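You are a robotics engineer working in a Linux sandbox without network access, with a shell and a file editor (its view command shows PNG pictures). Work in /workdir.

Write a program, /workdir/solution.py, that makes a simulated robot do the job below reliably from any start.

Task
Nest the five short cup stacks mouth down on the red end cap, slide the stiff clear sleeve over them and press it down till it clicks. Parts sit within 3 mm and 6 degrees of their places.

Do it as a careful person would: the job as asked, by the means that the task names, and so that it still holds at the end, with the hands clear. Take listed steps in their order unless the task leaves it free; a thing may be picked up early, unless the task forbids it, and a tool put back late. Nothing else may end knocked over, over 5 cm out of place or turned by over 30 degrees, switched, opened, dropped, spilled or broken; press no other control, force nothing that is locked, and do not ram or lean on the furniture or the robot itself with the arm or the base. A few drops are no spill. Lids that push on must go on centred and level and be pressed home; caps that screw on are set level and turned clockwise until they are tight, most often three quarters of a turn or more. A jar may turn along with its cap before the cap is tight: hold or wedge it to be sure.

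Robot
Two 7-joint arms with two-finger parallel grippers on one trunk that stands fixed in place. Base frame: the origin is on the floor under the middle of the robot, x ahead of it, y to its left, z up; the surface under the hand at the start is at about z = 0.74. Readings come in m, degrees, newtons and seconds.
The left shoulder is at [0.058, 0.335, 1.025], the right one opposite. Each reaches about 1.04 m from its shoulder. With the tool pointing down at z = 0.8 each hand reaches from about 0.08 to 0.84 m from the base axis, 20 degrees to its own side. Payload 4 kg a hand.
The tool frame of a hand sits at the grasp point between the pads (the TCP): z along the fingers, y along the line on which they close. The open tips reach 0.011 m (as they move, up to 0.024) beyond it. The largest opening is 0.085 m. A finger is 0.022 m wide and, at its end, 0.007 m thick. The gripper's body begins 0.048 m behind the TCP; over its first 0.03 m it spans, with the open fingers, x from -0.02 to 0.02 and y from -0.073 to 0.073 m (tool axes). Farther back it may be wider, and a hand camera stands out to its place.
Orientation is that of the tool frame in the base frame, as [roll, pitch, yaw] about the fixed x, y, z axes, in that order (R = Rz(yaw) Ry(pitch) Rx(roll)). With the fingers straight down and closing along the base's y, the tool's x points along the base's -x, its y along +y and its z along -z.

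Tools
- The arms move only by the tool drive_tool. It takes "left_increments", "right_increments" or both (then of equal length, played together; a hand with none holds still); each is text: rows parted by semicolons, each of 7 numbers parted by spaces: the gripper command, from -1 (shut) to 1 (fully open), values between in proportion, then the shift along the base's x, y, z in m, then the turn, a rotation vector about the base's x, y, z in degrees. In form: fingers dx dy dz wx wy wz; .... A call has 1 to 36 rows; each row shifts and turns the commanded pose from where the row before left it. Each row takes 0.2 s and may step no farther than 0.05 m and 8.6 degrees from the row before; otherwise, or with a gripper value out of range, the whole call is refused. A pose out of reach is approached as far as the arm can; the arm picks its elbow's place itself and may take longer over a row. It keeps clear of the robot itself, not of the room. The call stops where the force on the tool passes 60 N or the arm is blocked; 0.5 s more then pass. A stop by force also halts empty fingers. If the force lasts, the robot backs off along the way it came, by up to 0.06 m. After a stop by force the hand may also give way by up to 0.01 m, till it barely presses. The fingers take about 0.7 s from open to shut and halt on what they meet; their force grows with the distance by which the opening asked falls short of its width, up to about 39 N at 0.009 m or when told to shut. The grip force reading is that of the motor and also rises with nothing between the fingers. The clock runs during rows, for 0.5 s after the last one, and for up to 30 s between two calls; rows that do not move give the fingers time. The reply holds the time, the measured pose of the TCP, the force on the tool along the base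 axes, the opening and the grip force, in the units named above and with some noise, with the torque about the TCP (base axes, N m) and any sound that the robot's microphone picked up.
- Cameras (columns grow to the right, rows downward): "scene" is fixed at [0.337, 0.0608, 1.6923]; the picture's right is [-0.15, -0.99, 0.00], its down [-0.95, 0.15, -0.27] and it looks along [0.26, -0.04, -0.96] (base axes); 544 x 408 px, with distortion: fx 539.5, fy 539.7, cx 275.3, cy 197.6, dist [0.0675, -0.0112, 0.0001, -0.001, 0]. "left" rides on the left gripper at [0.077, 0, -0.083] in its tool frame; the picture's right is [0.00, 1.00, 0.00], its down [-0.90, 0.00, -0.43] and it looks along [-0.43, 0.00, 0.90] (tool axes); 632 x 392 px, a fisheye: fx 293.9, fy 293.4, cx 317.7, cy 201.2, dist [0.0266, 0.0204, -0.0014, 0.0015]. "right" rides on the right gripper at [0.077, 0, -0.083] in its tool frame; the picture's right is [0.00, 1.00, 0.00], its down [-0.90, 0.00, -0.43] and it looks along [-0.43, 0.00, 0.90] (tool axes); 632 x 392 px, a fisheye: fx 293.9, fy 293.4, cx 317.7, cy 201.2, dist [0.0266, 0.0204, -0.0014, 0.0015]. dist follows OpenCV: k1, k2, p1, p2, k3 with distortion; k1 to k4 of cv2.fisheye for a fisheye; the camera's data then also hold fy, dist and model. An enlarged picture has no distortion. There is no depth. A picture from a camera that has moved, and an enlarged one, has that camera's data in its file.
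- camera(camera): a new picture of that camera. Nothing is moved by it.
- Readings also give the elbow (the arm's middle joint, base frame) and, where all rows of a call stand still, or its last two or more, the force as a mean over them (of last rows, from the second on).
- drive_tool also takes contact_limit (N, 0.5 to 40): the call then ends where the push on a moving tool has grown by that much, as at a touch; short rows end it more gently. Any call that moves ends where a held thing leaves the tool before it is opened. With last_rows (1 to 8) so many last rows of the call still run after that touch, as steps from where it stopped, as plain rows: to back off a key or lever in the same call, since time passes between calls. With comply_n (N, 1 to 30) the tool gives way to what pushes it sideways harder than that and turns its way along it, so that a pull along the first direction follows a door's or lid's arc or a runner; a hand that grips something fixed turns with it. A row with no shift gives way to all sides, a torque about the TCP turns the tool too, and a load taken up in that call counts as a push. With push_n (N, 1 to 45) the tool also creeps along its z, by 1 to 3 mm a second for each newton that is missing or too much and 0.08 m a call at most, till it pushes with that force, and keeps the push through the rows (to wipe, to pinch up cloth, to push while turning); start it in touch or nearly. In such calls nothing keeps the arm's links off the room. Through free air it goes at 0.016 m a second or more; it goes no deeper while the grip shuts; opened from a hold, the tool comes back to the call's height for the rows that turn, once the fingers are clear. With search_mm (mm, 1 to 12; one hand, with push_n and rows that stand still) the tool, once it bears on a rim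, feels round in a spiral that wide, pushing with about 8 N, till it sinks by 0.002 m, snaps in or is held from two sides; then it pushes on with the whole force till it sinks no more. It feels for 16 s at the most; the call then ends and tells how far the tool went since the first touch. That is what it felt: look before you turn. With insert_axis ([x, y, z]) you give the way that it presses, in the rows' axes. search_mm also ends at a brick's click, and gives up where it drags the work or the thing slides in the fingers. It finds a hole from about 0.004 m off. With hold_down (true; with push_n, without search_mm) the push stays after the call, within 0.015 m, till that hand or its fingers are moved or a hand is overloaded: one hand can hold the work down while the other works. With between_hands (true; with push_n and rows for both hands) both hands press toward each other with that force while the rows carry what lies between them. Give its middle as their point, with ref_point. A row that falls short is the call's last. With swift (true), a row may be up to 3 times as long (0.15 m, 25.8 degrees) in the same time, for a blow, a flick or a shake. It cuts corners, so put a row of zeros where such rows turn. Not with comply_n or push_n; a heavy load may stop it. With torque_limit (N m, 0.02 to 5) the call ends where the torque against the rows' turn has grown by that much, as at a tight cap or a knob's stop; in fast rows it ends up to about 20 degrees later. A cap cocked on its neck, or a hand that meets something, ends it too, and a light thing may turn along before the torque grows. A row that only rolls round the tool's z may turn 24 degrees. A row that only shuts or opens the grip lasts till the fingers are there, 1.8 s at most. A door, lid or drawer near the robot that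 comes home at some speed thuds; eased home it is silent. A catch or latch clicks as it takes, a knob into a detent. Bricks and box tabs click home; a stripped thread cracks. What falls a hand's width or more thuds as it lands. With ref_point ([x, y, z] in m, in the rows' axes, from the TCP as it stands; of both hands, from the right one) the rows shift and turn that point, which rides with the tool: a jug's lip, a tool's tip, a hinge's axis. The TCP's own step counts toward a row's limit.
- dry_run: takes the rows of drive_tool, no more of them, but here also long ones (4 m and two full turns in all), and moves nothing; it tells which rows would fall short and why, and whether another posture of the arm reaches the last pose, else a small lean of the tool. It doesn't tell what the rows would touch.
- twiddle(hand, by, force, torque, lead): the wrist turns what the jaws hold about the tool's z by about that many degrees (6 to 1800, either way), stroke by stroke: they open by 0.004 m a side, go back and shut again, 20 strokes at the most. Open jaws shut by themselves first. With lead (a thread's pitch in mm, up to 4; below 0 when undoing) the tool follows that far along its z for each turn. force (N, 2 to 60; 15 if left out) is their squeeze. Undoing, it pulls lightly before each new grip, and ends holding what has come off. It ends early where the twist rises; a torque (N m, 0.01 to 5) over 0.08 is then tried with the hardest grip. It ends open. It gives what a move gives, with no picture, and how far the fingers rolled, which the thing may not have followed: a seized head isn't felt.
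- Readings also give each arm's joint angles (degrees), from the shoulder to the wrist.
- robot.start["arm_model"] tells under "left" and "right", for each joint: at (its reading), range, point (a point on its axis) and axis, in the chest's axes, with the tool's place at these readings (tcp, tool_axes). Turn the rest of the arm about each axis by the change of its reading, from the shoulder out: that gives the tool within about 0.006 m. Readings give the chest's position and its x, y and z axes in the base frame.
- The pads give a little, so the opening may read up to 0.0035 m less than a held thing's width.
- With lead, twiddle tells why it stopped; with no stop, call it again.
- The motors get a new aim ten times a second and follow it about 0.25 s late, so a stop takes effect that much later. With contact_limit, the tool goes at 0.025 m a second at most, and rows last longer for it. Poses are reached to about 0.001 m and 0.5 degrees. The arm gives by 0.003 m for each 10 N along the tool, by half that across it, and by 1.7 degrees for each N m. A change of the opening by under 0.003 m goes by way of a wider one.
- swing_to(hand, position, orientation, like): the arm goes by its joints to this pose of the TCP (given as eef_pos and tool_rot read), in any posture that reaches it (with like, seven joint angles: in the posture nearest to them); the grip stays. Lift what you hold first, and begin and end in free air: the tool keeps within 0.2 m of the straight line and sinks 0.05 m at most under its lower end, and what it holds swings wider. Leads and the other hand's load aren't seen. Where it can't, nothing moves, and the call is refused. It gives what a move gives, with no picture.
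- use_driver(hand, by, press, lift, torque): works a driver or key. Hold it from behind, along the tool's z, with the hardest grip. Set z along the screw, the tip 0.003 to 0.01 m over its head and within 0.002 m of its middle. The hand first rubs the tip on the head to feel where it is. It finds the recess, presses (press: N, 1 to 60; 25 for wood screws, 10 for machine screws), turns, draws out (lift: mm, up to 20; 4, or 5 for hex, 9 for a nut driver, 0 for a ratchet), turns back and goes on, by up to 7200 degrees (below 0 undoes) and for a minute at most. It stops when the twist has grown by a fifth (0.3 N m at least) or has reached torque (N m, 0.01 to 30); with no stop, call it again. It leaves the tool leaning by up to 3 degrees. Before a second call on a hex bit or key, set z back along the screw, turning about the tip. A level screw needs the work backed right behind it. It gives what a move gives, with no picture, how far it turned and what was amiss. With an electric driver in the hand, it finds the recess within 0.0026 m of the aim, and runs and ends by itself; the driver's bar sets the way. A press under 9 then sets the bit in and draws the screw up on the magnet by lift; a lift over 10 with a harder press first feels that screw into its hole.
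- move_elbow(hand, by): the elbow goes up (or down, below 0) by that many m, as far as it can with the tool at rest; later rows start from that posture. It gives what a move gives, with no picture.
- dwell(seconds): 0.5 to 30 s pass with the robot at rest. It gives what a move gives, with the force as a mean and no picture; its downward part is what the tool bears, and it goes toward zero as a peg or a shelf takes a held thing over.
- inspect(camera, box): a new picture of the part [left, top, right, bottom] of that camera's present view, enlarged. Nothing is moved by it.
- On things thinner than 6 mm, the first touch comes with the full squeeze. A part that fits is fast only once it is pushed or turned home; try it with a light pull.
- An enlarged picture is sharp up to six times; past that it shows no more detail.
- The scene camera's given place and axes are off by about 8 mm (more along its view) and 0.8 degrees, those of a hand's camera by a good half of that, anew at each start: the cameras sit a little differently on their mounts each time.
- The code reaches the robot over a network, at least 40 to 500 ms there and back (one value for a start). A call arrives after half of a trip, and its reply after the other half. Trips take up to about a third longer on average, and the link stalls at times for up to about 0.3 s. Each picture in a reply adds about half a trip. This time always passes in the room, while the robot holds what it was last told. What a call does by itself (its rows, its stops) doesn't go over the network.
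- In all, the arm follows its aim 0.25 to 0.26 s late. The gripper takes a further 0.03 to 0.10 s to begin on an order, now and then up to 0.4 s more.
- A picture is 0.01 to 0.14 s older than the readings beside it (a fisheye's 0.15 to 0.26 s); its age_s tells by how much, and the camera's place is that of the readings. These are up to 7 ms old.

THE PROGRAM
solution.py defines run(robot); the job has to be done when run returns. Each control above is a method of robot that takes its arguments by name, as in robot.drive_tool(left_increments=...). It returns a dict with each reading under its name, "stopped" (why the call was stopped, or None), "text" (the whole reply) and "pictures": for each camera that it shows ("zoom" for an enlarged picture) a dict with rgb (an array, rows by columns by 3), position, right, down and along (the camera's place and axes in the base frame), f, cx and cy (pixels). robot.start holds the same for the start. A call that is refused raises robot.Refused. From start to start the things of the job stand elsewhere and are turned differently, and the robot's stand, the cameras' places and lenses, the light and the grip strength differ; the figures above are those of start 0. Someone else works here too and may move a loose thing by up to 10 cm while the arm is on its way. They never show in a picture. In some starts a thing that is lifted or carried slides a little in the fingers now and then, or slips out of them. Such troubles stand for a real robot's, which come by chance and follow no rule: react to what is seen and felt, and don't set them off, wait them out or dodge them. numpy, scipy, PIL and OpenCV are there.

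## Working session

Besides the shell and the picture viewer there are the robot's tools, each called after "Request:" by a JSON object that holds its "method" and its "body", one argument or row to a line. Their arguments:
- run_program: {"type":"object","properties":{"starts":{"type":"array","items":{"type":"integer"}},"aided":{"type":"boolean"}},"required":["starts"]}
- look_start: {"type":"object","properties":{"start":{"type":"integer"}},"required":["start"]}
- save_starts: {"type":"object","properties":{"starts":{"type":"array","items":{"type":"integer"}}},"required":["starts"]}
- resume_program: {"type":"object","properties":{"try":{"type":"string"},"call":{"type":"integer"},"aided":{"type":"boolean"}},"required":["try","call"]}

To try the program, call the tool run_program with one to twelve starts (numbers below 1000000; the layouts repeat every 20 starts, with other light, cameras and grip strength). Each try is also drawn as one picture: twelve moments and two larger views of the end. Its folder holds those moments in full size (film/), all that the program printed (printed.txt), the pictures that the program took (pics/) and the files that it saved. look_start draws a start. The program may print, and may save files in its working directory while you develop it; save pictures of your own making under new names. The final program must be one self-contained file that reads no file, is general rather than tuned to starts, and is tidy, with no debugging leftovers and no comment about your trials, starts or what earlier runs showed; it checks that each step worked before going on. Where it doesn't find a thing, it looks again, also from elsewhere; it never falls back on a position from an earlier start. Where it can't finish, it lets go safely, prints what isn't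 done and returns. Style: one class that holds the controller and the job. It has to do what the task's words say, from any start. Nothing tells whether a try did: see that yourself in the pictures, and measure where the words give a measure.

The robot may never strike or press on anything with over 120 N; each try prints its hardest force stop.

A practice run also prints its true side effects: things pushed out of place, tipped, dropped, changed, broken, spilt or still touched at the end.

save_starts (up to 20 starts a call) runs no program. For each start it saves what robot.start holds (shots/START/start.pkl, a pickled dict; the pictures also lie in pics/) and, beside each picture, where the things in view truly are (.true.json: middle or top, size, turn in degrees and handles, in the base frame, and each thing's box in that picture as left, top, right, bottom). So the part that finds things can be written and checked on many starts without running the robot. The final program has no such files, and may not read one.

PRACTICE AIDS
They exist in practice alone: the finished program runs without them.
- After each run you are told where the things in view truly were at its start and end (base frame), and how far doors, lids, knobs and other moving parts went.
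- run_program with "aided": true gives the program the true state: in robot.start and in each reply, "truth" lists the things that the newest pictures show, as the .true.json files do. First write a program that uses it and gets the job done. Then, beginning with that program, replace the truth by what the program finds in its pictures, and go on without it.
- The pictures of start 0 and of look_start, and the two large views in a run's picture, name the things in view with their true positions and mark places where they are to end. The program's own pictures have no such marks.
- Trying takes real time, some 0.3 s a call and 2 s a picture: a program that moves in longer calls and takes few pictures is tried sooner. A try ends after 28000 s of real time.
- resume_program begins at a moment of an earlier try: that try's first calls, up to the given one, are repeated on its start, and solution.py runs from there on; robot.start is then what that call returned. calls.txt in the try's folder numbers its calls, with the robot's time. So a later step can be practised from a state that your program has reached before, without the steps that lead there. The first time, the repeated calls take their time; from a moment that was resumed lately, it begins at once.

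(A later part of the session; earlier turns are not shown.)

```bash
cd /workdir/dev; ls; cat build.sh; wc prog.py; sed -n 1,420p prog.py
```

```text
a.png
b.png
base.py
build.sh
calls.py
exp_drop.py
exp_lay.py
exp_mouth.py
exp_slip.py
exp_slot.py
exp_watch.py
geo.py
geo2.py
geo3.py
harness.py
m0.png
m12.png
m18.png
m6.png
mkres.py
mont.py
p1_head.py
prog.py
prog_v1.py
prog_v2.py
prog_v3.py
prog_v4.py
replay.py
rings.py
summ.py
surv.py
t1.py
t10.py
t11.py
t12.py
t12.sh
t13.py
t14.py
t15.py
t16.py
t2.py
t3.py
t4.py
t5.py
t6.py
t7.py
t8.py
t8.sh
t9.py
#!/bin/sh
cd /workdir/dev
if [ "$1" = final ]; then cp prog.py ../solution.py; else cat prog.py harness.py > ../solution.py; fi
python3 -c "import ast;ast.parse(open('/workdir/solution.py').read())" && wc -l ../solution.py
 1302  7668 64136 prog.py
"""Nest five cup stacks on the red end cap, then click the clear sleeve down over them.

Both hand cameras are calibrated on the cap and survey the table. Every part is measured again just
before it is gripped and while it is held. A step that does not go as expected raises RuntimeError:
the hand then backs off, the table is surveyed anew and the job goes on from what is really there.
Lengths are in metres, angles in degrees and forces in newtons.
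"""
from collections import namedtuple
from functools import lru_cache
from itertools import product

import cv2
import numpy as np
from scipy.ndimage import binary_opening, distance_transform_edt, label, map_coordinates
from scipy.optimize import least_squares
from scipy.spatial.transform import Rotation

Pose = namedtuple("Pose", "at turn")
# A picture with its camera. The rows of axes are right, down and along; dist is None if enlarged.
View = namedtuple("View", "rgb origin axes focal middle dist")
# A wide view with a value from 0 to 1 for each pixel; seen is 0 where known things are in view.
Sight = namedtuple("Sight", "view blue vivid pale red light seen")
# A bright circle that lies depth under a part's top and shows best in one colour channel.
Ring = namedtuple("Ring", "depth inner outer channel")
# A round thing: its radius at some depths under its top, and the ring on its top.
Shape = namedtuple("Shape", "name depths radii ring", defaults=(None,))
# The axis of a part points from its mouth to its closed top.
Part = namedtuple("Part", "shape top axis")
# How far under a part's top it is held, the fingers' openings, their angles to its axis, how far
# short of that axis the grasp point stays, and how steep the line between the fingers may be.
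Grip = namedtuple("Grip", "depth wide tight leans standoff steepest", defaults=(0.0, 1.0))
Choice = namedtuple("Choice", "cost pose")
Plan = namedtuple("Plan", "cost hand grip part pick goal place")

STACK = Shape("cup stack", (0, 0.050, 0.067), (0.0187, 0.025, 0.025), Ring(0, 0.0177, 0.0188, 1))
SLEEVE = Shape("sleeve", (0, 0.158), (0.0285, 0.0285), Ring(0, 0.0236, 0.0276, 0))
CAP = Shape("end cap", (0, 0.025), (0.032, 0.032), Ring(0, 0.0298, 0.0318, 0))
COLLAR = Shape("holder's collar", (0, 0.016), (0.044, 0.044))
FLANGE = Shape("holder's flange and lugs", (0, 0.005), (0.072, 0.072))
SLEEVE_MOUTH = Ring(0.157, 0.0269, 0.0284, 0)
TOP_GRIPS = {STACK: Grip(0.017, 0.064, 0.0385, (30, 22, 38, 46)),
             SLEEVE: Grip(0.023, 0.085, 0.050, (40, 36, 45))}
MOUTH_GRIPS = {STACK: Grip(0.035, 0.070, 0.042, (135, -135, 120, -120)),
               SLEEVE: Grip(0.130, 0.085, 0.050, (135, -135, 120, -120))}
PRESS = Grip(0.0, 0.0, 0.0, ())
WEDGE_LEANS = tuple(side * lean for lean in (90, 75, 105, 55, 125) for side in (1, -1))
WEDGE_GRIPS = {STACK: Grip(0.033, 0.044, 0.038, WEDGE_LEANS, 0.035, 0.55),
               SLEEVE: Grip(0.079, 0.055, 0.050, WEDGE_LEANS, 0.035, 0.55)}
OFF_THE_CARD = np.array([-0.045, 0.0, 0.0])     # the last leg of a drag
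RIGHTING_LEANS = (50, -50, 42, -42, 58, -58)
TURNING_LEANS = (90, -90, 70, -70)
LABEL_DEPTHS = (0.004, 0.018, 0.024, 0.030, 0.06)
STACKS = 5
PITCH = 0.021           # each nested stack raises the pile by this much
SEAT_DEPTH = 0.013      # the cups and the sleeve stand this far under the cap's rim
ROUGH_TABLE = 0.74      # until it has been measured
CARD_HEIGHT = 0.28      # the instruction cards on the benches are no taller than this
CARD_LEAN = 0.45        # and lean away from the robot by at least this much of their height
OVER_PARTS = 0.21       # an empty hand travels at least this high over the table
OVER_CARDS = 0.32
LEAST_GAP = 0.003
AWKWARD = 12            # the cost of a plan that leaves the fingers hardly any room
RING_SEEN = 0.42        # a ring counts as found when this share of its edges shows
ROUNDS = 20             # how often the table is surveyed before the job is given up

SIDES = {"left": 1, "right": -1}
SHOULDER = np.array([0.058, 0.335, 1.025])
ARM_REACH = 0.72        # from the shoulder to the wrist
LEAST_STRETCH = 0.37    # the share of that reach at which the elbow is fully bent
HAND_LENGTH = 0.3095    # from the wrist to the grasp point
FULL_OPENING = 0.085
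REST_POSTURE = [-20, 12, 0, 90, 0, 75, 20]
UP = np.array([0.0, 0.0, 1.0])
MAP_CORNER, MAP_CELL, MAP_SIZE = np.array([0.25, -0.70]), 0.004, (200, 350)

# Where a hand looks at the cap to calibrate its camera: swing, lean, back, aside and height.
CAP_LOOKS = ((0, 30, 0.06, 0.17, 0.32), (45, 30, 0.06, 0.03, 0.23), (0, 50, 0.01, 0.0, 0.23),
             (-45, 30, 0.06, -0.03, 0.23), (0, 12, 0.13, -0.06, 0.23), (0, 35, 0.03, -0.12, 0.3),
             (0, 30, 0.03, 0.0, 0.2), (30, 42, 0.0, 0.08, 0.26), (-30, 20, 0.08, 0.08, 0.26))
# Where a hand surveys the table: ahead of the cap, out to its own side, and its lean.
STATIONS = ((-0.16, 0.27, 25), (-0.04, 0.22, 35), (-0.13, 0.05, 30))


# ---- Geometry ----

def unit(vector):
    return vector / np.maximum(np.linalg.norm(vector, axis=-1, keepdims=True), 1e-9)


def circle(count):
    """Evenly spaced unit vectors in a plane."""
    angles = np.arange(count) * 2 * np.pi / count
    return np.stack([np.cos(angles), np.sin(angles)], axis=-1)


def compass(count):
    """Evenly spaced level unit vectors."""
    return np.pad(circle(count), ((0, 0), (0, 1)))


def heading(degrees):
    """The level unit vector that points this far to the left of ahead."""
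    return np.array([np.cos(np.radians(degrees)), np.sin(np.radians(degrees)), 0.0])


def bearing(vector):
    return np.degrees(np.arctan2(vector[1], vector[0]))


def apart(first, second):
    """The level distance between points."""
    return np.linalg.norm(np.asarray(first)[..., :2] - np.asarray(second)[..., :2], axis=-1)


def at_height(point, height):
    return np.array([point[0], point[1], height])


def across(axis):
    """Two unit vectors square to an axis and to each other, as rows."""
    first = unit(np.cross(axis, [0.48, 0.6, 0.64]))
    return np.stack([first, np.cross(axis, first)], axis=-2)


def attitude(azimuth, lean):
    """Tool axes for fingers that lean from straight down toward azimuth, camera on the far side."""
    ahead, lean = heading(azimuth), np.radians(lean)
    x, z = np.cos(lean) * ahead + np.sin(lean) * UP, np.sin(lean) * ahead - np.cos(lean) * UP
    return np.stack([x, np.cross(z, x), z], axis=1)


def turn_between(start, end):
    """The rotation vector about the base axes from one attitude to another."""
    return Rotation.from_matrix(end @ start.T).as_rotvec(degrees=True)


def angle_between(start, end):
    return np.linalg.norm(turn_between(start, end))


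def turned(turn, degrees):
    return Rotation.from_rotvec(degrees, degrees=True).as_matrix() @ turn


def raised(pose, by):
    return Pose(pose.at + by * UP, pose.turn)


def drawn_back(pose, by):
    return Pose(pose.at - by * pose.turn[:, 2], pose.turn)


def no_lower(pose, height):
    return raised(pose, max(0, height - pose.at[2]))


def between(start, end, share):
    return Pose(start.at + share * (end.at - start.at),
                turned(start.turn, share * turn_between(start.turn, end.turn)))


def step_between(start, end):
    """The shift and the turn from one pose to another."""
    return np.r_[end.at - start.at, turn_between(start.turn, end.turn)]


def sweep(path):
    """Closely spaced poses along the straight legs of a path."""
    poses = []
    for start, end in zip(path, path[1:]):
        steps = max(np.linalg.norm(end.at - start.at) / 0.015,
                    angle_between(start.turn, end.turn) / 8)
        poses += [between(start, end, share) for share in np.linspace(0, 1, int(steps) + 2)]
    return poses


def shoulder(hand):
    return SHOULDER * [1, SIDES[hand], 1]


def stretch(hand, pose):
    """How far the wrist is from the shoulder, as a share of the arm's reach."""
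    return np.linalg.norm(pose.at - HAND_LENGTH * pose.turn[:, 2] - shoulder(hand)) / ARM_REACH


def length(shape):
    return shape.depths[-1]


def mouth(part):
    return part.top - length(part.shape) * part.axis


def middle_of(part):
    return part.top - length(part.shape) / 2 * part.axis


def stands(part):
    return part.axis[2] > 0.9


def resting(shape, feet, axis):
    """A part, or many, with a given axis and resting on the table with its middle over feet."""
    height = max(np.array(shape.depths) * axis[2] + np.array(shape.radii) * np.hypot(*axis[:2]))
    return Part(shape, feet + length(shape) / 2 * at_height(axis, 0) + height * UP, axis)


def lying_axes(shape, count):
    """The axes of a part that lies on its side, in so many directions."""
    return unit(compass(count) - (shape.radii[1] - shape.radii[0]) / shape.depths[1] * UP)


def in_tool(part, pose):
    return Part(part.shape, (part.top - pose.at) @ pose.turn, part.axis @ pose.turn)


def in_base(load, pose):
    return Part(load.shape, pose.at + pose.turn @ load.top, pose.turn @ load.axis)


def holding(load, turn, goal):
    """The pose, close to a given attitude, that holds a load just like the goal."""
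    turn = turned(turn, np.degrees(np.cross(turn @ load.axis, goal.axis)))
    return Pose(goal.top - turn @ load.top, turn)


def surface(shape, tops, axes, depths):
    """Points on the wall of one or many placings of a shape, in circles at the given depths."""
    spokes = circle(16) @ across(axes)
    radii = np.interp(depths, shape.depths, shape.radii)
    return np.concatenate([(tops - depth * axes)[..., None, :] + radius * spokes
                           for depth, radius in zip(depths, radii)], axis=-2)


def hull(part):
    return surface(*part, np.linspace(0, length(part.shape), 8))


def distance_to(part, points):
    """How far points lie outside a part; zero inside."""
    depth = (part.top - points) @ part.axis
    radial = np.linalg.norm(points - part.top + depth[..., None] * part.axis, axis=-1)
    beside = radial - np.interp(depth, part.shape.depths, part.shape.radii)
    beyond = np.maximum(-depth, depth - length(part.shape))
    return np.hypot(np.maximum(beside, 0), np.maximum(beyond, 0))


def box_points(*spans):
    """Points on the faces of a box, about a centimetre apart."""
    steps = [np.linspace(low, high, int(abs(high - low) / 0.011) + 2) for low, high in spans]
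    points = np.stack(np.meshgrid(*steps), axis=-1).reshape(-1, 3)
    return points[np.isclose(points[:, :, None], np.array(spans)).any(axis=(1, 2))]


def tip_length(opening):
    """How far the fingertips reach beyond the grasp point."""
    return np.sqrt(0.057 ** 2 - (opening / 2 - 0.005) ** 2) - 0.033


@lru_cache(maxsize=None)
def finger_boxes(opening):
    """The fingers, their links and the palm, each as points in the tool frame."""
    half, tip = opening / 2, tip_length(opening)
    boxes = [box_points((-0.02, 0.02), (-0.04, 0.04), (-0.1, -0.048))]
    for x, y, z in (((-0.011, 0.011), (half, half + 0.014), (tip - 0.04, tip)),
                    ((-0.018, 0.018), (half - 0.006, half + 0.031), (tip - 0.062, tip - 0.038)),
                    ((-0.02, 0.02), (0.02, max(half + 0.031, 0.064)), (-0.097, tip - 0.06))):
        boxes += [box_points(x, y, z) * [1, side, 1] for side in (1, -1)]
    return boxes


@lru_cache(maxsize=None)
def hand_points(opening):
    """The whole hand up to the wrist, with its camera and fittings, as points in the tool frame."""
    fittings = [box_points((0.062, 0.096), (-0.014, 0.014), (-0.12, -0.081)),
                box_points((0.03, 0.08), (-0.048, 0.048), (-0.178, -0.128)),
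                box_points((-0.055, -0.03), (-0.016, 0.016), (-0.122, -0.079))]
    wrist = [compass(16) * (0.04 if back < 0.16 else 0.05) - back * UP
             for back in np.arange(0.092, 0.37, 0.018)]
    return np.concatenate(finger_boxes(opening) + fittings + wrist)


# ---- Pictures ----

SPOKES = circle(72)
PINCH = SPOKES[:, 1] ** 2   # how much of a squeeze each spoke of a ring loses


def view_of(picture):
    return View(picture["rgb"], np.array(picture["position"]),
                np.array([picture["right"], picture["down"], picture["along"]]),
                np.array([picture["f"], picture.get("fy", picture["f"])]),
                np.array([picture["cx"], picture["cy"]]), picture.get("dist"))


def project(view, points):
    """The pixels at which points of the base frame show."""
    local = (points - view.origin) @ view.axes.T
    if view.dist is None:
        return view.middle + view.focal * local[..., :2] / local[..., 2:]
    off_axis = np.linalg.norm(local[..., :2], axis=-1, keepdims=True) + 1e-12
    angle = np.arctan2(off_axis, local[..., 2:])
    bent = angle * np.polyval([*view.dist[::-1], 1], np.minimum(angle, 1.4) ** 2)
    return view.middle + view.focal * local[..., :2] * bent / off_axis


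def sample(image, pixels):
    """The values of an image between its pixels; zero outside it."""
    return map_coordinates(image, [pixels[..., 1], pixels[..., 0]], order=1)


def ramp(values, low, high):
    return np.clip((values - low) / (high - low), 0, 1)


def log_colours(view, blur):
    return np.log(cv2.GaussianBlur(view.rgb.astype(np.float32), (0, 0), blur) + 6)


def shows_red(view, centre):
    """Whether the picture is red round a point."""
    red, green, _ = np.moveaxis(log_colours(view, 1.2), -1, 0)
    return np.median(sample(red - green, project(view, centre + 0.008 * compass(16)))) > 0.4


def ring_vote(light, view, ring, centre, frame, pinch, reach):
    """The share of a ring that stands out at its best place in one plane, and that place."""
    cell = 0.0004
    margin = 0.0005 + (ring.outer - ring.inner) / 8
    radii = np.array([ring.inner - margin, (ring.inner + ring.outer) / 2, ring.outer + margin])
    shifts = SPOKES[::2, None] * (radii - pinch * PINCH[::2, None])[..., None]
    shifts = np.rint(shifts / cell).astype(int)
    border, span = np.abs(shifts).max(), int(reach / cell)
    steps = np.arange(-border - span, border + span + 1) * cell
    plane = centre + steps[:, None, None] * frame[0] + steps[None, :, None] * frame[1]
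    flat = cv2.remap(light, project(view, plane).astype(np.float32), None, cv2.INTER_LINEAR,
                     borderMode=cv2.BORDER_REPLICATE)
    size, votes = 2 * span + 1, 0
    for spoke in shifts + border:
        inner, middle, outer = (flat[i:i + size, j:j + size] for i, j in spoke)
        votes = votes + ramp(middle - np.maximum(inner, outer), 0.01, 0.1)
    i, j = np.unravel_index(np.argmax(votes), votes.shape)
    return votes[i, j] / len(shifts), plane[i + border, j + border]


def find_edges(light, view, centre, spokes, radii, offsets):
    """Along each spoke, the point where the light falls fastest, and how fast it falls there."""
    points = centre + spokes[:, None] * (radii[:, None] + offsets)[..., None]
    fall = -np.gradient(sample(light, project(view, points)), axis=1)
    fall /= abs(offsets[1] - offsets[0]) * 1000
    return points[np.arange(len(points)), fall.argmax(axis=1)], fall.max(axis=1)


def fit_ring(light, view, ring, centre, frame, pinch, free):
    """Draw a ring onto the edges near it. Gives the share of them that shows, and its middle.

    The rows of frame are two directions in the ring's plane, and its axis; free tells which of the
    shifts along them, and whether the pinch, may change.
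    """
    def misfit(change):
        middle, rays = centre + (change * free)[:3] @ frame, edges - view.origin
        depths = (middle - view.origin) @ frame[2] / (rays @ frame[2])
        radii = np.linalg.norm(view.origin + rays * depths[..., None] - middle, axis=-1)
        wanted = np.array([[ring.inner], [ring.outer]]) - (pinch + change[3] * free[3]) * PINCH
        return ((radii - wanted) * ramp(falls, 0.02, 0.12)).ravel()

    for span in (0.0009, 0.0007, 0.0005):
        offsets = np.linspace(-span, span, 41)
        edges, falls = map(np.array, zip(*(
            find_edges(light, view, centre, SPOKES @ frame[:2], radius - pinch * PINCH, outward)
            for radius, outward in ((ring.inner, -offsets), (ring.outer, offsets)))))
        fit = least_squares(misfit, np.zeros(4), bounds=(-0.01, 0.01), loss="cauchy",
                            f_scale=0.00015, x_scale=0.001, gtol=None, max_nfev=20)
        centre, pinch = centre + (fit.x * free)[:3] @ frame, pinch + fit.x[3] * free[3]
    return np.mean((np.abs(fit.fun) < 0.0003) & (falls.ravel() > 0.08)), centre


def find_ring(view, ring, centre, axis, reach, rise, squeeze=None):
    """Measure a ring near centre: within reach across its axis and within rise along it.

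    With squeeze, the ring may be pinched along that direction. Gives the share of its edges that
    shows, and its middle.
    """
    light = log_colours(view, 1.2)[..., ring.channel].copy()
    frame, pinches = np.array([*across(axis), axis]), [0]
    if squeeze is not None:
        long_way = unit(np.cross(squeeze, axis))
        frame, pinches = np.array([long_way, np.cross(axis, long_way), axis]), [0, 0.0007, 0.0014]
    step = (np.linalg.norm(view.origin - centre) - rise) * 0.0005 / ring.outer
    heights = np.linspace(-rise, rise, int(np.ceil(2 * rise / step)) + 1)
    trials = [(*ring_vote(light, view, ring, centre + height * axis, frame, pinch, reach), pinch)
              for height, pinch in product(heights, pinches)]
    trials.sort(key=lambda trial: -trial[0])
    free = np.array([True, True, rise > 0, squeeze is not None])
    return max((fit_ring(light, view, ring, middle, frame, pinch, free)
                for _, middle, pinch in trials[:3]), key=lambda fit: fit[0])


def unhidden(view, solids):
    """One where a wide picture shows the room, zero on some convex solids and in dark corners."""
    hidden = (view.rgb.max(axis=2) < 12).astype(np.uint8)
    for points in solids:
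        cv2.fillConvexPoly(hidden, cv2.convexHull(project(view, points).astype(np.int32)), 1)
    return 1 - cv2.dilate(hidden, np.ones((7, 7), np.uint8)).astype(np.float32)


def table_colour(view, seen):
    """The usual colour of the table top in front of the robot, as logarithms."""
    pixels = project(view, box_points((0.5, 0.72), (-0.25, 0.25), (ROUGH_TABLE, ROUGH_TABLE)))
    columns, rows = pixels[sample(seen, pixels) > 0.99].astype(int).T
    colours = log_colours(view, 0.7)[rows, columns]
    blueness = colours[:, 2] - colours[:, 0]
    return np.median(colours[blueness >= np.median(blueness)], axis=0)


def sight_of(view, seen, table):
    """Sort the pixels of a wide view by how their colour differs from the table's."""
    red, green, blue = np.moveaxis(log_colours(view, 0.7) - table.astype(np.float32), -1, 0)
    bluish = ramp(blue - red, -0.22, -0.12)
    bare = bluish * ramp(blue - red, 0.45, 0.3) * ramp(blue - green, -0.2, -0.12)
```

```bash
cd /workdir/dev; sed -n 420,860p prog.py
```

```text
    bare = bluish * ramp(blue - red, 0.45, 0.3) * ramp(blue - green, -0.2, -0.12)
    vivid = cv2.morphologyEx(ramp(blue - red, 0.1, 0.25), cv2.MORPH_CLOSE, np.ones((11, 11)))
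    return Sight(view, seen * bare * ramp(np.abs(green), 0.9, 0.7), seen * vivid,
                 seen * (1 - bluish) * ramp(red, -0.4, -0.1),
                 seen * ramp(red - green, 0.5, 0.8), red.copy(), seen)


def outline_match(sight, shape, tops, axes, slack):
    """How well placings of a solid shape show pale inside their outline and bare table outside.

    Also gives how much of their inside shows bare table, which no other thing could account for.
    """
    pixels = project(sight.view, surface(shape, tops, axes, shape.depths))
    corners = np.take_along_axis(pixels, (pixels @ circle(16).T).argmax(axis=1)[..., None], axis=1)
    edges = np.roll(corners, -1, axis=1) - corners
    normals = np.tile(circle(32)[1::2], (2, 1))
    outline = np.concatenate([corners + edges / 3, corners + 2 * edges / 3], axis=1)
    outline += 0.8 * normals    # blur spreads bright things by about a pixel
    margin = slack * sight.view.focal[0] / np.linalg.norm(tops - sight.view.origin, axis=1)
    inside, outside = (outline + side * margin[:, None, None] * normals for side in (-1, 1))
    core = (outline + outline.mean(axis=1, keepdims=True)) / 2
    pale, holes = ((2 * sample(image, inside) + sample(image, core)) / 3
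                   for image in (sight.pale, sight.blue))
    weights = np.tile(np.sqrt(np.linalg.norm(edges, axis=2) + 0.5), 2)
    weights *= sample(sight.seen, inside) * sample(sight.seen, outside) / weights.sum(axis=1)[:, None]
    fit, seen = (weights * (pale + sample(sight.blue, outside) - 1)).sum(axis=1), weights.sum(axis=1)
    return fit / np.sqrt(np.where(seen > 0.55, seen, np.nan)), holes.mean(axis=1)


def ring_match(sight, ring, tops, axes):
    """How much of a ring stands out from both its sides, for placings of a part."""
    middles = tops - ring.depth * axes
    spokes = circle(24) @ across(axes)
    pixels = project(sight.view, middles[:, None] + spokes * (ring.inner + ring.outer) / 2)
    normals = unit(np.roll(pixels, 1, axis=1) - np.roll(pixels, -1, axis=1))[..., ::-1] * [1, -1]
    scale = sight.view.focal[0] / np.linalg.norm(middles - sight.view.origin, axis=1)
    offsets = (2 + scale * (ring.outer - ring.inner) * 0.7)[:, None, None] * normals
    sides = np.maximum(sample(sight.light, pixels + offsets), sample(sight.light, pixels - offsets))
    contrast = ramp(sample(sight.light, pixels) - sides, 0.02, 0.1 + 60 * (ring.outer - ring.inner))
    return np.where(sample(sight.seen, pixels).mean(axis=1) > 0.8, contrast.mean(axis=1), np.nan)


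def agreed(scores):
    """The mean of the better half of the views that see each placing; two views at the least."""
    scores = np.asarray(scores)
    count = np.maximum((np.isfinite(scores).sum(axis=0) + 1) // 2, 2)
    best_first = -np.sort(-np.nan_to_num(scores), axis=0)
    return (best_first * (np.arange(len(scores))[:, None] < count)).sum(axis=0) / count


def label_match(sight, tops, axes):
    """How well lying placings of the sleeve show its vivid blue label between pale stretches."""
    pixels = project(sight.view, np.stack([tops - depth * axes for depth in LABEL_DEPTHS]))
    band = sample(sight.vivid, pixels[1:-1]).mean(axis=0)
    beside = sample(sight.pale, pixels[[0, -1]]).prod(axis=0)
    return np.where(sample(sight.seen, pixels).min(axis=0) > 0.9, band * beside, np.nan)


def match(sights, shape, tops, axes, slack):
    """How well the sights bear out placings of a part that all stand or all lie, from 0 to 1."""
    if shape is SLEEVE:
        rim = agreed([ring_match(sight, SLEEVE_MOUTH, tops, axes) for sight in sights])
        if abs(axes[0, 2]) > 0.5:
            top = agreed([ring_match(sight, shape.ring, tops, axes) for sight in sights])
            return 0.7 * top + 0.3 * rim
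    fits, holes = zip(*(outline_match(sight, shape, tops, axes, slack) for sight in sights))
    if shape is SLEEVE:
        band = agreed([label_match(sight, tops, axes) for sight in sights])
        return 0.4 * agreed(fits) + 0.3 * (band + rim)
    return agreed(fits) - 3 * np.mean(holes, axis=0)


def polish(sights, part):
    """Shift, turn and reverse a part until it matches best. Gives the match and the part."""
    shape, half = part.shape, length(part.shape) / 2
    shifts = np.array(list(product(range(-2, 3), range(-2, 3), [0])))
    for step, slack in ((0.004, 0.006), (0.002, 0.004), (0.0008, 0.003)):
        if abs(part.axis[2]) > 0.9:
            axes = [UP, -UP]
        else:
            turns = np.degrees(step / half) * np.arange(-2, 3)
            axes = [turned(part.axis, turn * UP) for turn in (*turns, *turns + 180)]
        middles = middle_of(part) + step * np.tile(shifts, (len(axes), 1))
        axes = np.repeat(axes, len(shifts), axis=0)
        scores = match(sights, shape, middles + half * axes, axes, slack) - 0.05 * (axes[:, 2] < 0.9)
        best = scores.argmax()
        part = Part(shape, middles[best] + half * axes[best], axes[best])
    return scores.max(), part


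def best_placings(sights, shape, feet, axes, count):
    """The best few placings, each with its match, among some axes over some points of the table."""
    tops = np.array([resting(shape, feet, axis).top for axis in axes])
    scores = np.array([match(sights, shape, row, np.tile(axis, (len(feet), 1)), 0.007)
                       for row, axis in zip(tops, axes)])
    for _ in range(count):
        way, place = np.unravel_index(scores.argmax(), scores.shape)
        yield polish(sights, Part(shape, tops[way, place], axes[way]))
        scores[:, apart(feet, feet[place]) < 0.04] = -1


def find_parts(sights, shape, feet, wanted):
    """The likeliest placings, each with its match, of so many parts near some points of the table."""
    found = list(best_placings(sights, shape, feet, [UP], wanted + 3))
    if sum(score > 0.7 for score, _ in found) < wanted:
        feet = feet[(np.rint((feet[:, :2] - MAP_CORNER) / MAP_CELL) % 2 == 0).all(axis=1)]
        pale = agreed([sample(sight.pale, project(sight.view, feet + shape.radii[-1] * UP))
                       for sight in sights])
        feet = feet[pale >= min(0.8, pale.max())]
        found += best_placings(sights, shape, feet, lying_axes(shape, 16), wanted + 3)
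    return found


def choose_parts(found, wanted):
    """The best placings that do not overlap, no more of each shape than are wanted."""
    parts = []
    for score, part in sorted(found, key=lambda entry: -entry[0]):
        core = np.linspace(part.top, mouth(part), 7)
        if (score > 0.37 and sum(other.shape is part.shape for other in parts) < wanted[part.shape]
                and all(distance_to(other, core[1:-1]).min() > 0.008 for other in parts)):
            parts.append(part)
    return parts


# ---- The map of the table ----

def map_points(height):
    """The middle of every cell of the table map, at one height."""
    cells = np.stack(np.indices(MAP_SIZE), axis=-1) * MAP_CELL + MAP_CORNER
    return np.dstack([cells, np.full(MAP_SIZE, height)])


def read_map(values, points):
    cells = (points[..., :2] - MAP_CORNER) / MAP_CELL
    return map_coordinates(values, np.moveaxis(cells, -1, 0), order=1, mode="nearest")


def band_mean(values, inner, outer):
    """For each cell of a map, the mean of the cells between two distances from it."""
    steps = np.arange(-int(outer / MAP_CELL), int(outer / MAP_CELL) + 1) * MAP_CELL
    radii = np.hypot(*np.meshgrid(steps, steps))
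    band = ((radii >= inner) & (radii <= outer)).astype(np.float32)
    return cv2.filter2D(values, -1, band / band.sum())


def spot_cap(sight):
    """The likeliest place of the cap: a red disc in a holder of another colour, on the table."""
    cells = map_points(ROUGH_TABLE + length(CAP))
    red, blue = (sample(image, project(sight.view, cells)) for image in (sight.red, sight.blue))
    scores = (band_mean(red, 0, 0.028) - band_mean(red, 0.037, 0.048)) * band_mean(blue, 0.055, 0.07)
    return cells.reshape(-1, 3)[scores.argmax()]


def bare_table(sights, cells):
    """The cells that some sight shows as part of the empty table top."""
    blue = np.max([sample(sight.blue, project(sight.view, cells)) for sight in sights], axis=0)
    patches, _ = label(band_mean(blue, 0, 0.006) > 0.6)
    return patches == 1 + np.bincount(patches.ravel(), minlength=2)[1:].argmax()


def free_room(bare, cells, parts):
    """How far each cell is from the cards and the other benches, and where the table begins.

    Where a part has rolled onto the edge of another bench, a lane to it is left open.
    """
    front = (bare.sum(axis=1) * MAP_CELL > 0.2).argmax()
    unknown = ~bare & (np.maximum.accumulate(bare, axis=0) | ~bare.any(axis=0))
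    unknown[:front] = False
    for part in parts:
        unknown &= distance_to(part, cells + 0.01 * UP) > 0.008
    patches, _ = label(unknown)
    large = np.bincount(patches.ravel()) * MAP_CELL ** 2 > 0.01
    blocked = np.maximum.accumulate(unknown & large[patches], axis=0)
    aside = distance_transform_edt(bare.any(axis=0)) * MAP_CELL < 0.025
    for part in parts:
        lane = aside & (distance_to(part, cells + 0.025 * UP) < 0.055)
        blocked &= ~np.maximum.accumulate(lane[::-1], axis=0)[::-1]
    return distance_transform_edt(~blocked) * MAP_CELL, cells[front, 0, 0]


class CupSleever:
    """Drives one hand at a time, with the other parked, and knows how far the job has come."""

    def __init__(self, robot):
        self.robot = robot
        self.readings = robot.start
        self.hand = None
        self.opening = FULL_OPENING
        self.first_views = {hand: (view_of(robot.start["pictures"][hand]), self.pose_of(hand))
                            for hand in SIDES}
        self.mount_errors = {hand: np.zeros(6) for hand in SIDES}
        self.table_colours = {}
        self.table = ROUGH_TABLE
        self.ever_bare = np.zeros(MAP_SIZE, bool)
        self.room = self.front = None
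        self.cap = None         # the middle of its rim
        self.pile = None        # the middle of the top of whatever is on the cap
        self.parts = []         # the loose ones on the table
        self.tried = []         # the poses at which the hands have been sent to grip
        self.grip = None
        self.load = None        # the held part, in the tool frame
        self.haven = None       # a pose at which the load can be put down
        self.nested = 0
        self.sleeved = False
        self.clicked = False

    # ---- The job ----

    def run(self):
        for _ in range(ROUNDS):
            try:
                if self.work():
                    print("Done: five stacks are nested on the cap and the sleeve has clicked home.")
                    return
            except (RuntimeError, self.robot.Refused) as setback:
                print(f"Setback: {setback}.")
                self.back_off()
        self.give_up()

    def work(self):
        """Take stock of the table and do what can be done. Tells whether the job is finished."""
        if self.cap is None:
            for self.hand in SIDES:
                self.park()
            self.calibrate(self.find_cap())
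        else:
            self.inspect_pile()
        if not self.sleeved:
            self.survey()
            if self.rearrange([part for part in self.parts if not stands(part)]):
                return False
        while not self.sleeved:
            plan = self.plan_next_part()
            if plan is None:
                if not self.rearrange(list(filter(stands, self.parts))):
                    print("No part is within reach.")
                return False
            if plan.part.shape is STACK:
                self.nest(plan)
            else:
                self.slide_sleeve_on(plan)
        self.press_sleeve()
        self.park()
        return True

    def nest(self, plan):
        self.pick(plan)
        self.bring_over_pile(plan)
        # Paper cups bind a little before they are home, and slide on when the squeeze ends.
        slack = 0.026 if self.nested else 0.009
        if not self.feel_way_down(plan.goal.top[2], slack, force=3, stride=0.002):
            raise RuntimeError("the stack would not go onto the pile")
        self.release()
        self.nested += 1
        self.inspect_pile(plan.place.turn)

    def slide_sleeve_on(self, plan):
        self.use(plan.hand)
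        self.inspect_pile(plan.place.turn)
        if self.nested < STACKS:
            raise RuntimeError("the pile is not complete")
        self.pick(plan)
        self.bring_over_pile(plan)
        if not self.feel_way_down(plan.goal.top[2], 0.007, force=5, stride=0.0013):
            raise RuntimeError("the sleeve would not go over the cups")
        self.sleeved = True
        for force in (12, 25):
            if not self.clicked:
                self.shift(raised(self.pose, -0.005), pace=0.001, contact_limit=force)
        self.release()
        self.inspect_pile(plan.place.turn)

    def press_sleeve(self):
        """If the sleeve has not clicked yet, press on its top until it does."""
        for force in (20, 35):
            if not self.clicked:
                self.press_pile(force)
        if not self.clicked:
            raise RuntimeError("the sleeve has not clicked")

    def rearrange(self, parts):
        """Set one of some parts right, or out of the hand's way. Tells whether there was a way."""
        for part in sorted(parts, key=lambda part: apart(part.top, self.cap)):
            self.park()
            plan = self.plan_rearranging(part)
            wedged = not plan or plan.cost > AWKWARD and not self.is_free(part, 0.02, part)
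            way_out = wedged and not stands(part) and self.plan_dragging(part)
            if way_out:
                self.drag(way_out)
                return True
            if plan:
                self.pick(plan)
                self.put_down(holding(self.load, plan.place.turn, plan.goal))
                return True
        return False

    def back_off(self):
        """Put down what the hand holds, and take the hand clear."""
        for step in (self.put_down, self.release, self.park):
            try:
                step()
            except (RuntimeError, self.robot.Refused) as trouble:
                print(f"While backing off: {trouble}.")

    def give_up(self):
        self.back_off()
        sleeve = "has clicked" if self.clicked else "has not clicked" if self.sleeved else "is not on"
        print(f"Not done: {self.nested} of {STACKS} stacks are nested and the sleeve {sleeve}.")

    # ---- Handling ----

    def pick(self, plan):
        """Grip a part and lift it off the table."""
        part, self.grip = plan.part, plan.grip
        self.tried.append(plan.pick)
        self.use(plan.hand)
        self.opening = plan.grip.wide
        if stands(part):
            part = self.straddle(part, plan.pick.turn)
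        else:
            self.travel(drawn_back(plan.pick, 0.06), self.table + OVER_PARTS)
            self.settle(drawn_back(plan.pick, 0.04))
            self.move(plan.pick, pace=0.003, contact_limit=3)
        if not (self.squeeze() or self.squeeze()):
            raise RuntimeError(f"the fingers did not get hold of the {part.shape.name}")
        self.load, self.haven = in_tool(part, self.pose), self.pose
        self.parts = [other for other in self.parts if other is not plan.part]
        self.move(raised(self.pose, 0.012), pace=0.006)

    def squeeze(self):
        """Close the fingers. Tells whether they bear on something of the right width."""
        self.set_opening(self.grip.tight)
        width = self.readings[self.hand + "_grip_width"]
        return self.readings[self.hand + "_grasp_force"] > 2 and width < self.grip.tight + 0.012

    def straddle(self, part, turn):
        """Bring the open fingers down round a standing part. Gives the part as last measured."""
        self.travel(Pose(part.top + 0.045 * UP, turn), self.table + OVER_PARTS)
        self.check_parts()
        part = self.measure(part)
        self.move(Pose(part.top + 0.03 * UP, turn))
        self.move(Pose(part.top - self.grip.depth * UP, turn), pace=0.004, contact_limit=3)
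        part = self.measure(part)
        self.settle(Pose(part.top - self.grip.depth * UP, turn))
        return part

    def bring_over_pile(self, plan):
        """Carry the load low to the cap and over the pile, and see how it sits in the fingers."""
        shape, start, turn = self.load.shape, self.pose, plan.place.turn
        stops = [holding(self.load, turn, place)
                 for place in self.free_places(shape, [UP], [0.112], 0.01)]
        stops = [pose for pose in stops if self.clearance([pose], plan.grip.wide) > 0.008]
        nearest = min(stops, key=lambda pose: apart(pose.at, start.at), default=None)
        if nearest and apart(start.at, self.cap) > 0.14:
            self.travel(raised(nearest, 0.012))
            self.haven = nearest
        over = holding(self.load, turn, Part(shape, self.pile + (length(shape) + 0.015) * UP, UP))
        self.travel(over, over.at[2])
        self.measure_load()

    def feel_way_down(self, home, slack, force, stride):
        """Lower the load along the pile until its top is within slack of its home height.

        Where its mouth catches on a rim, it is lifted a little and tried slightly to one side.
        """
        turn = self.pose.turn
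        for offset in (np.zeros(3), *stride * compass(6), *2 * stride * compass(6)):
            self.lower(turn, offset, home - 0.003, force)
            if in_base(self.load, self.pose).top[2] < home + slack:
                return True
            self.move(raised(self.pose, 0.006), pace=0.003)
            self.measure_load()
        return False

    def lower(self, turn, offset, floor, force):
        """Steer the load's mouth down the pile's axis until it touches or its top is at floor."""
        shape, top, _ = in_base(self.load, self.pose)
        for level in np.linspace(top[2], floor, int(abs(top[2] - floor) / 0.012) + 2):
            goal = Part(shape, at_height(self.on_axis(level - length(shape)) + offset, level), UP)
            aim = between(self.pose, holding(self.load, turn, goal), 0.85)
            if self.shift(aim, pace=0.002, contact_limit=force):
                return

    def put_down(self, pose=None):
        """Set the load, if there is one, on the table with the hand at a pose or at its haven."""
        if self.load is None or self.sleeved:
            return
        pose, held = pose or self.haven, in_base(self.load, self.pose)
        if stands(held) and apart(held.top, self.cap) < 0.05:
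            self.move(raised(self.pose, max(0, self.pile[2] + 0.015 - mouth(held)[2])), pace=0.008)
        swinging_room = 0 if stands(held) else self.table + length(held.shape) + 0.02
        self.travel(raised(pose, 0.015), swinging_room)
        self.shift(raised(pose, -0.01), pace=0.002, contact_limit=3)
        self.parts.append(in_base(self.load, self.pose))
        self.release()

    def release(self):
        """Open the fingers as far as their job needs and lift them over everything near."""
        if self.grip:
            self.set_opening(self.grip.wide)
        self.load = self.grip = None
        self.move(raised(self.pose, 0.02), pace=0.01)
        self.shift(no_lower(raised(self.pose, 0.03), self.table + OVER_PARTS), pace=0.04)

    def drag(self, plan):
        """Draw a lying part over the table, lengthwise first, wedged between the fingertips."""
        self.tried.append(plan.pick)
        self.use(plan.hand)
        self.grip, self.opening = plan.grip, plan.grip.tight
        self.travel(drawn_back(plan.pick, 0.04), self.table + OVER_PARTS)
        if not self.shift(drawn_back(plan.pick, -0.02), pace=0.002, contact_limit=3):
            raise RuntimeError(f"the fingertips did not meet the {plan.part.shape.name}")
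        lengthwise = plan.goal.top - plan.part.top - OFF_THE_CARD
        legs = np.pad([np.zeros(3), lengthwise, OFF_THE_CARD], ((0, 0), (0, 3)))
        self.drive(np.repeat(legs / 12, 12, axis=0), push_n=8, insert_axis=[0, 0, -1])
        self.release()

    def press_pile(self, force):
        """Press straight down on the top of the pile with the shut fingertips."""
        turn = self.best_pose(self.hand, Part(STACK, self.pile, UP), PRESS, 25, 0.1).pose.turn
        tips = tip_length(0.0) * turn[:, 2] - 0.011 * turn[:, 0]
        self.opening = 0.0
        self.travel(Pose(self.pile + 0.03 * UP - tips, turn), self.table + OVER_PARTS)
        self.settle(Pose(self.pile + 0.006 * UP - tips, turn))
        self.shift(raised(self.pose, -0.04), pace=0.0015, contact_limit=force)
        self.release()

    # ---- Planning ----

    def seat(self, below):
        """Where the top of a stack belongs when so many stacks are under it."""
        return self.cap + (length(STACK) - SEAT_DEPTH + below * PITCH) * UP

    def on_axis(self, height):
        """The middle of the pile, which may lean a little, at some height."""
        share = ramp(height, self.cap[2], max(self.pile[2], self.cap[2] + 0.01))
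        return at_height(self.cap + share * (self.pile - self.cap), height)

    def fixtures(self):
        """The holder, the cap and the stacks on it."""
        foot = at_height(self.cap, self.table)
```

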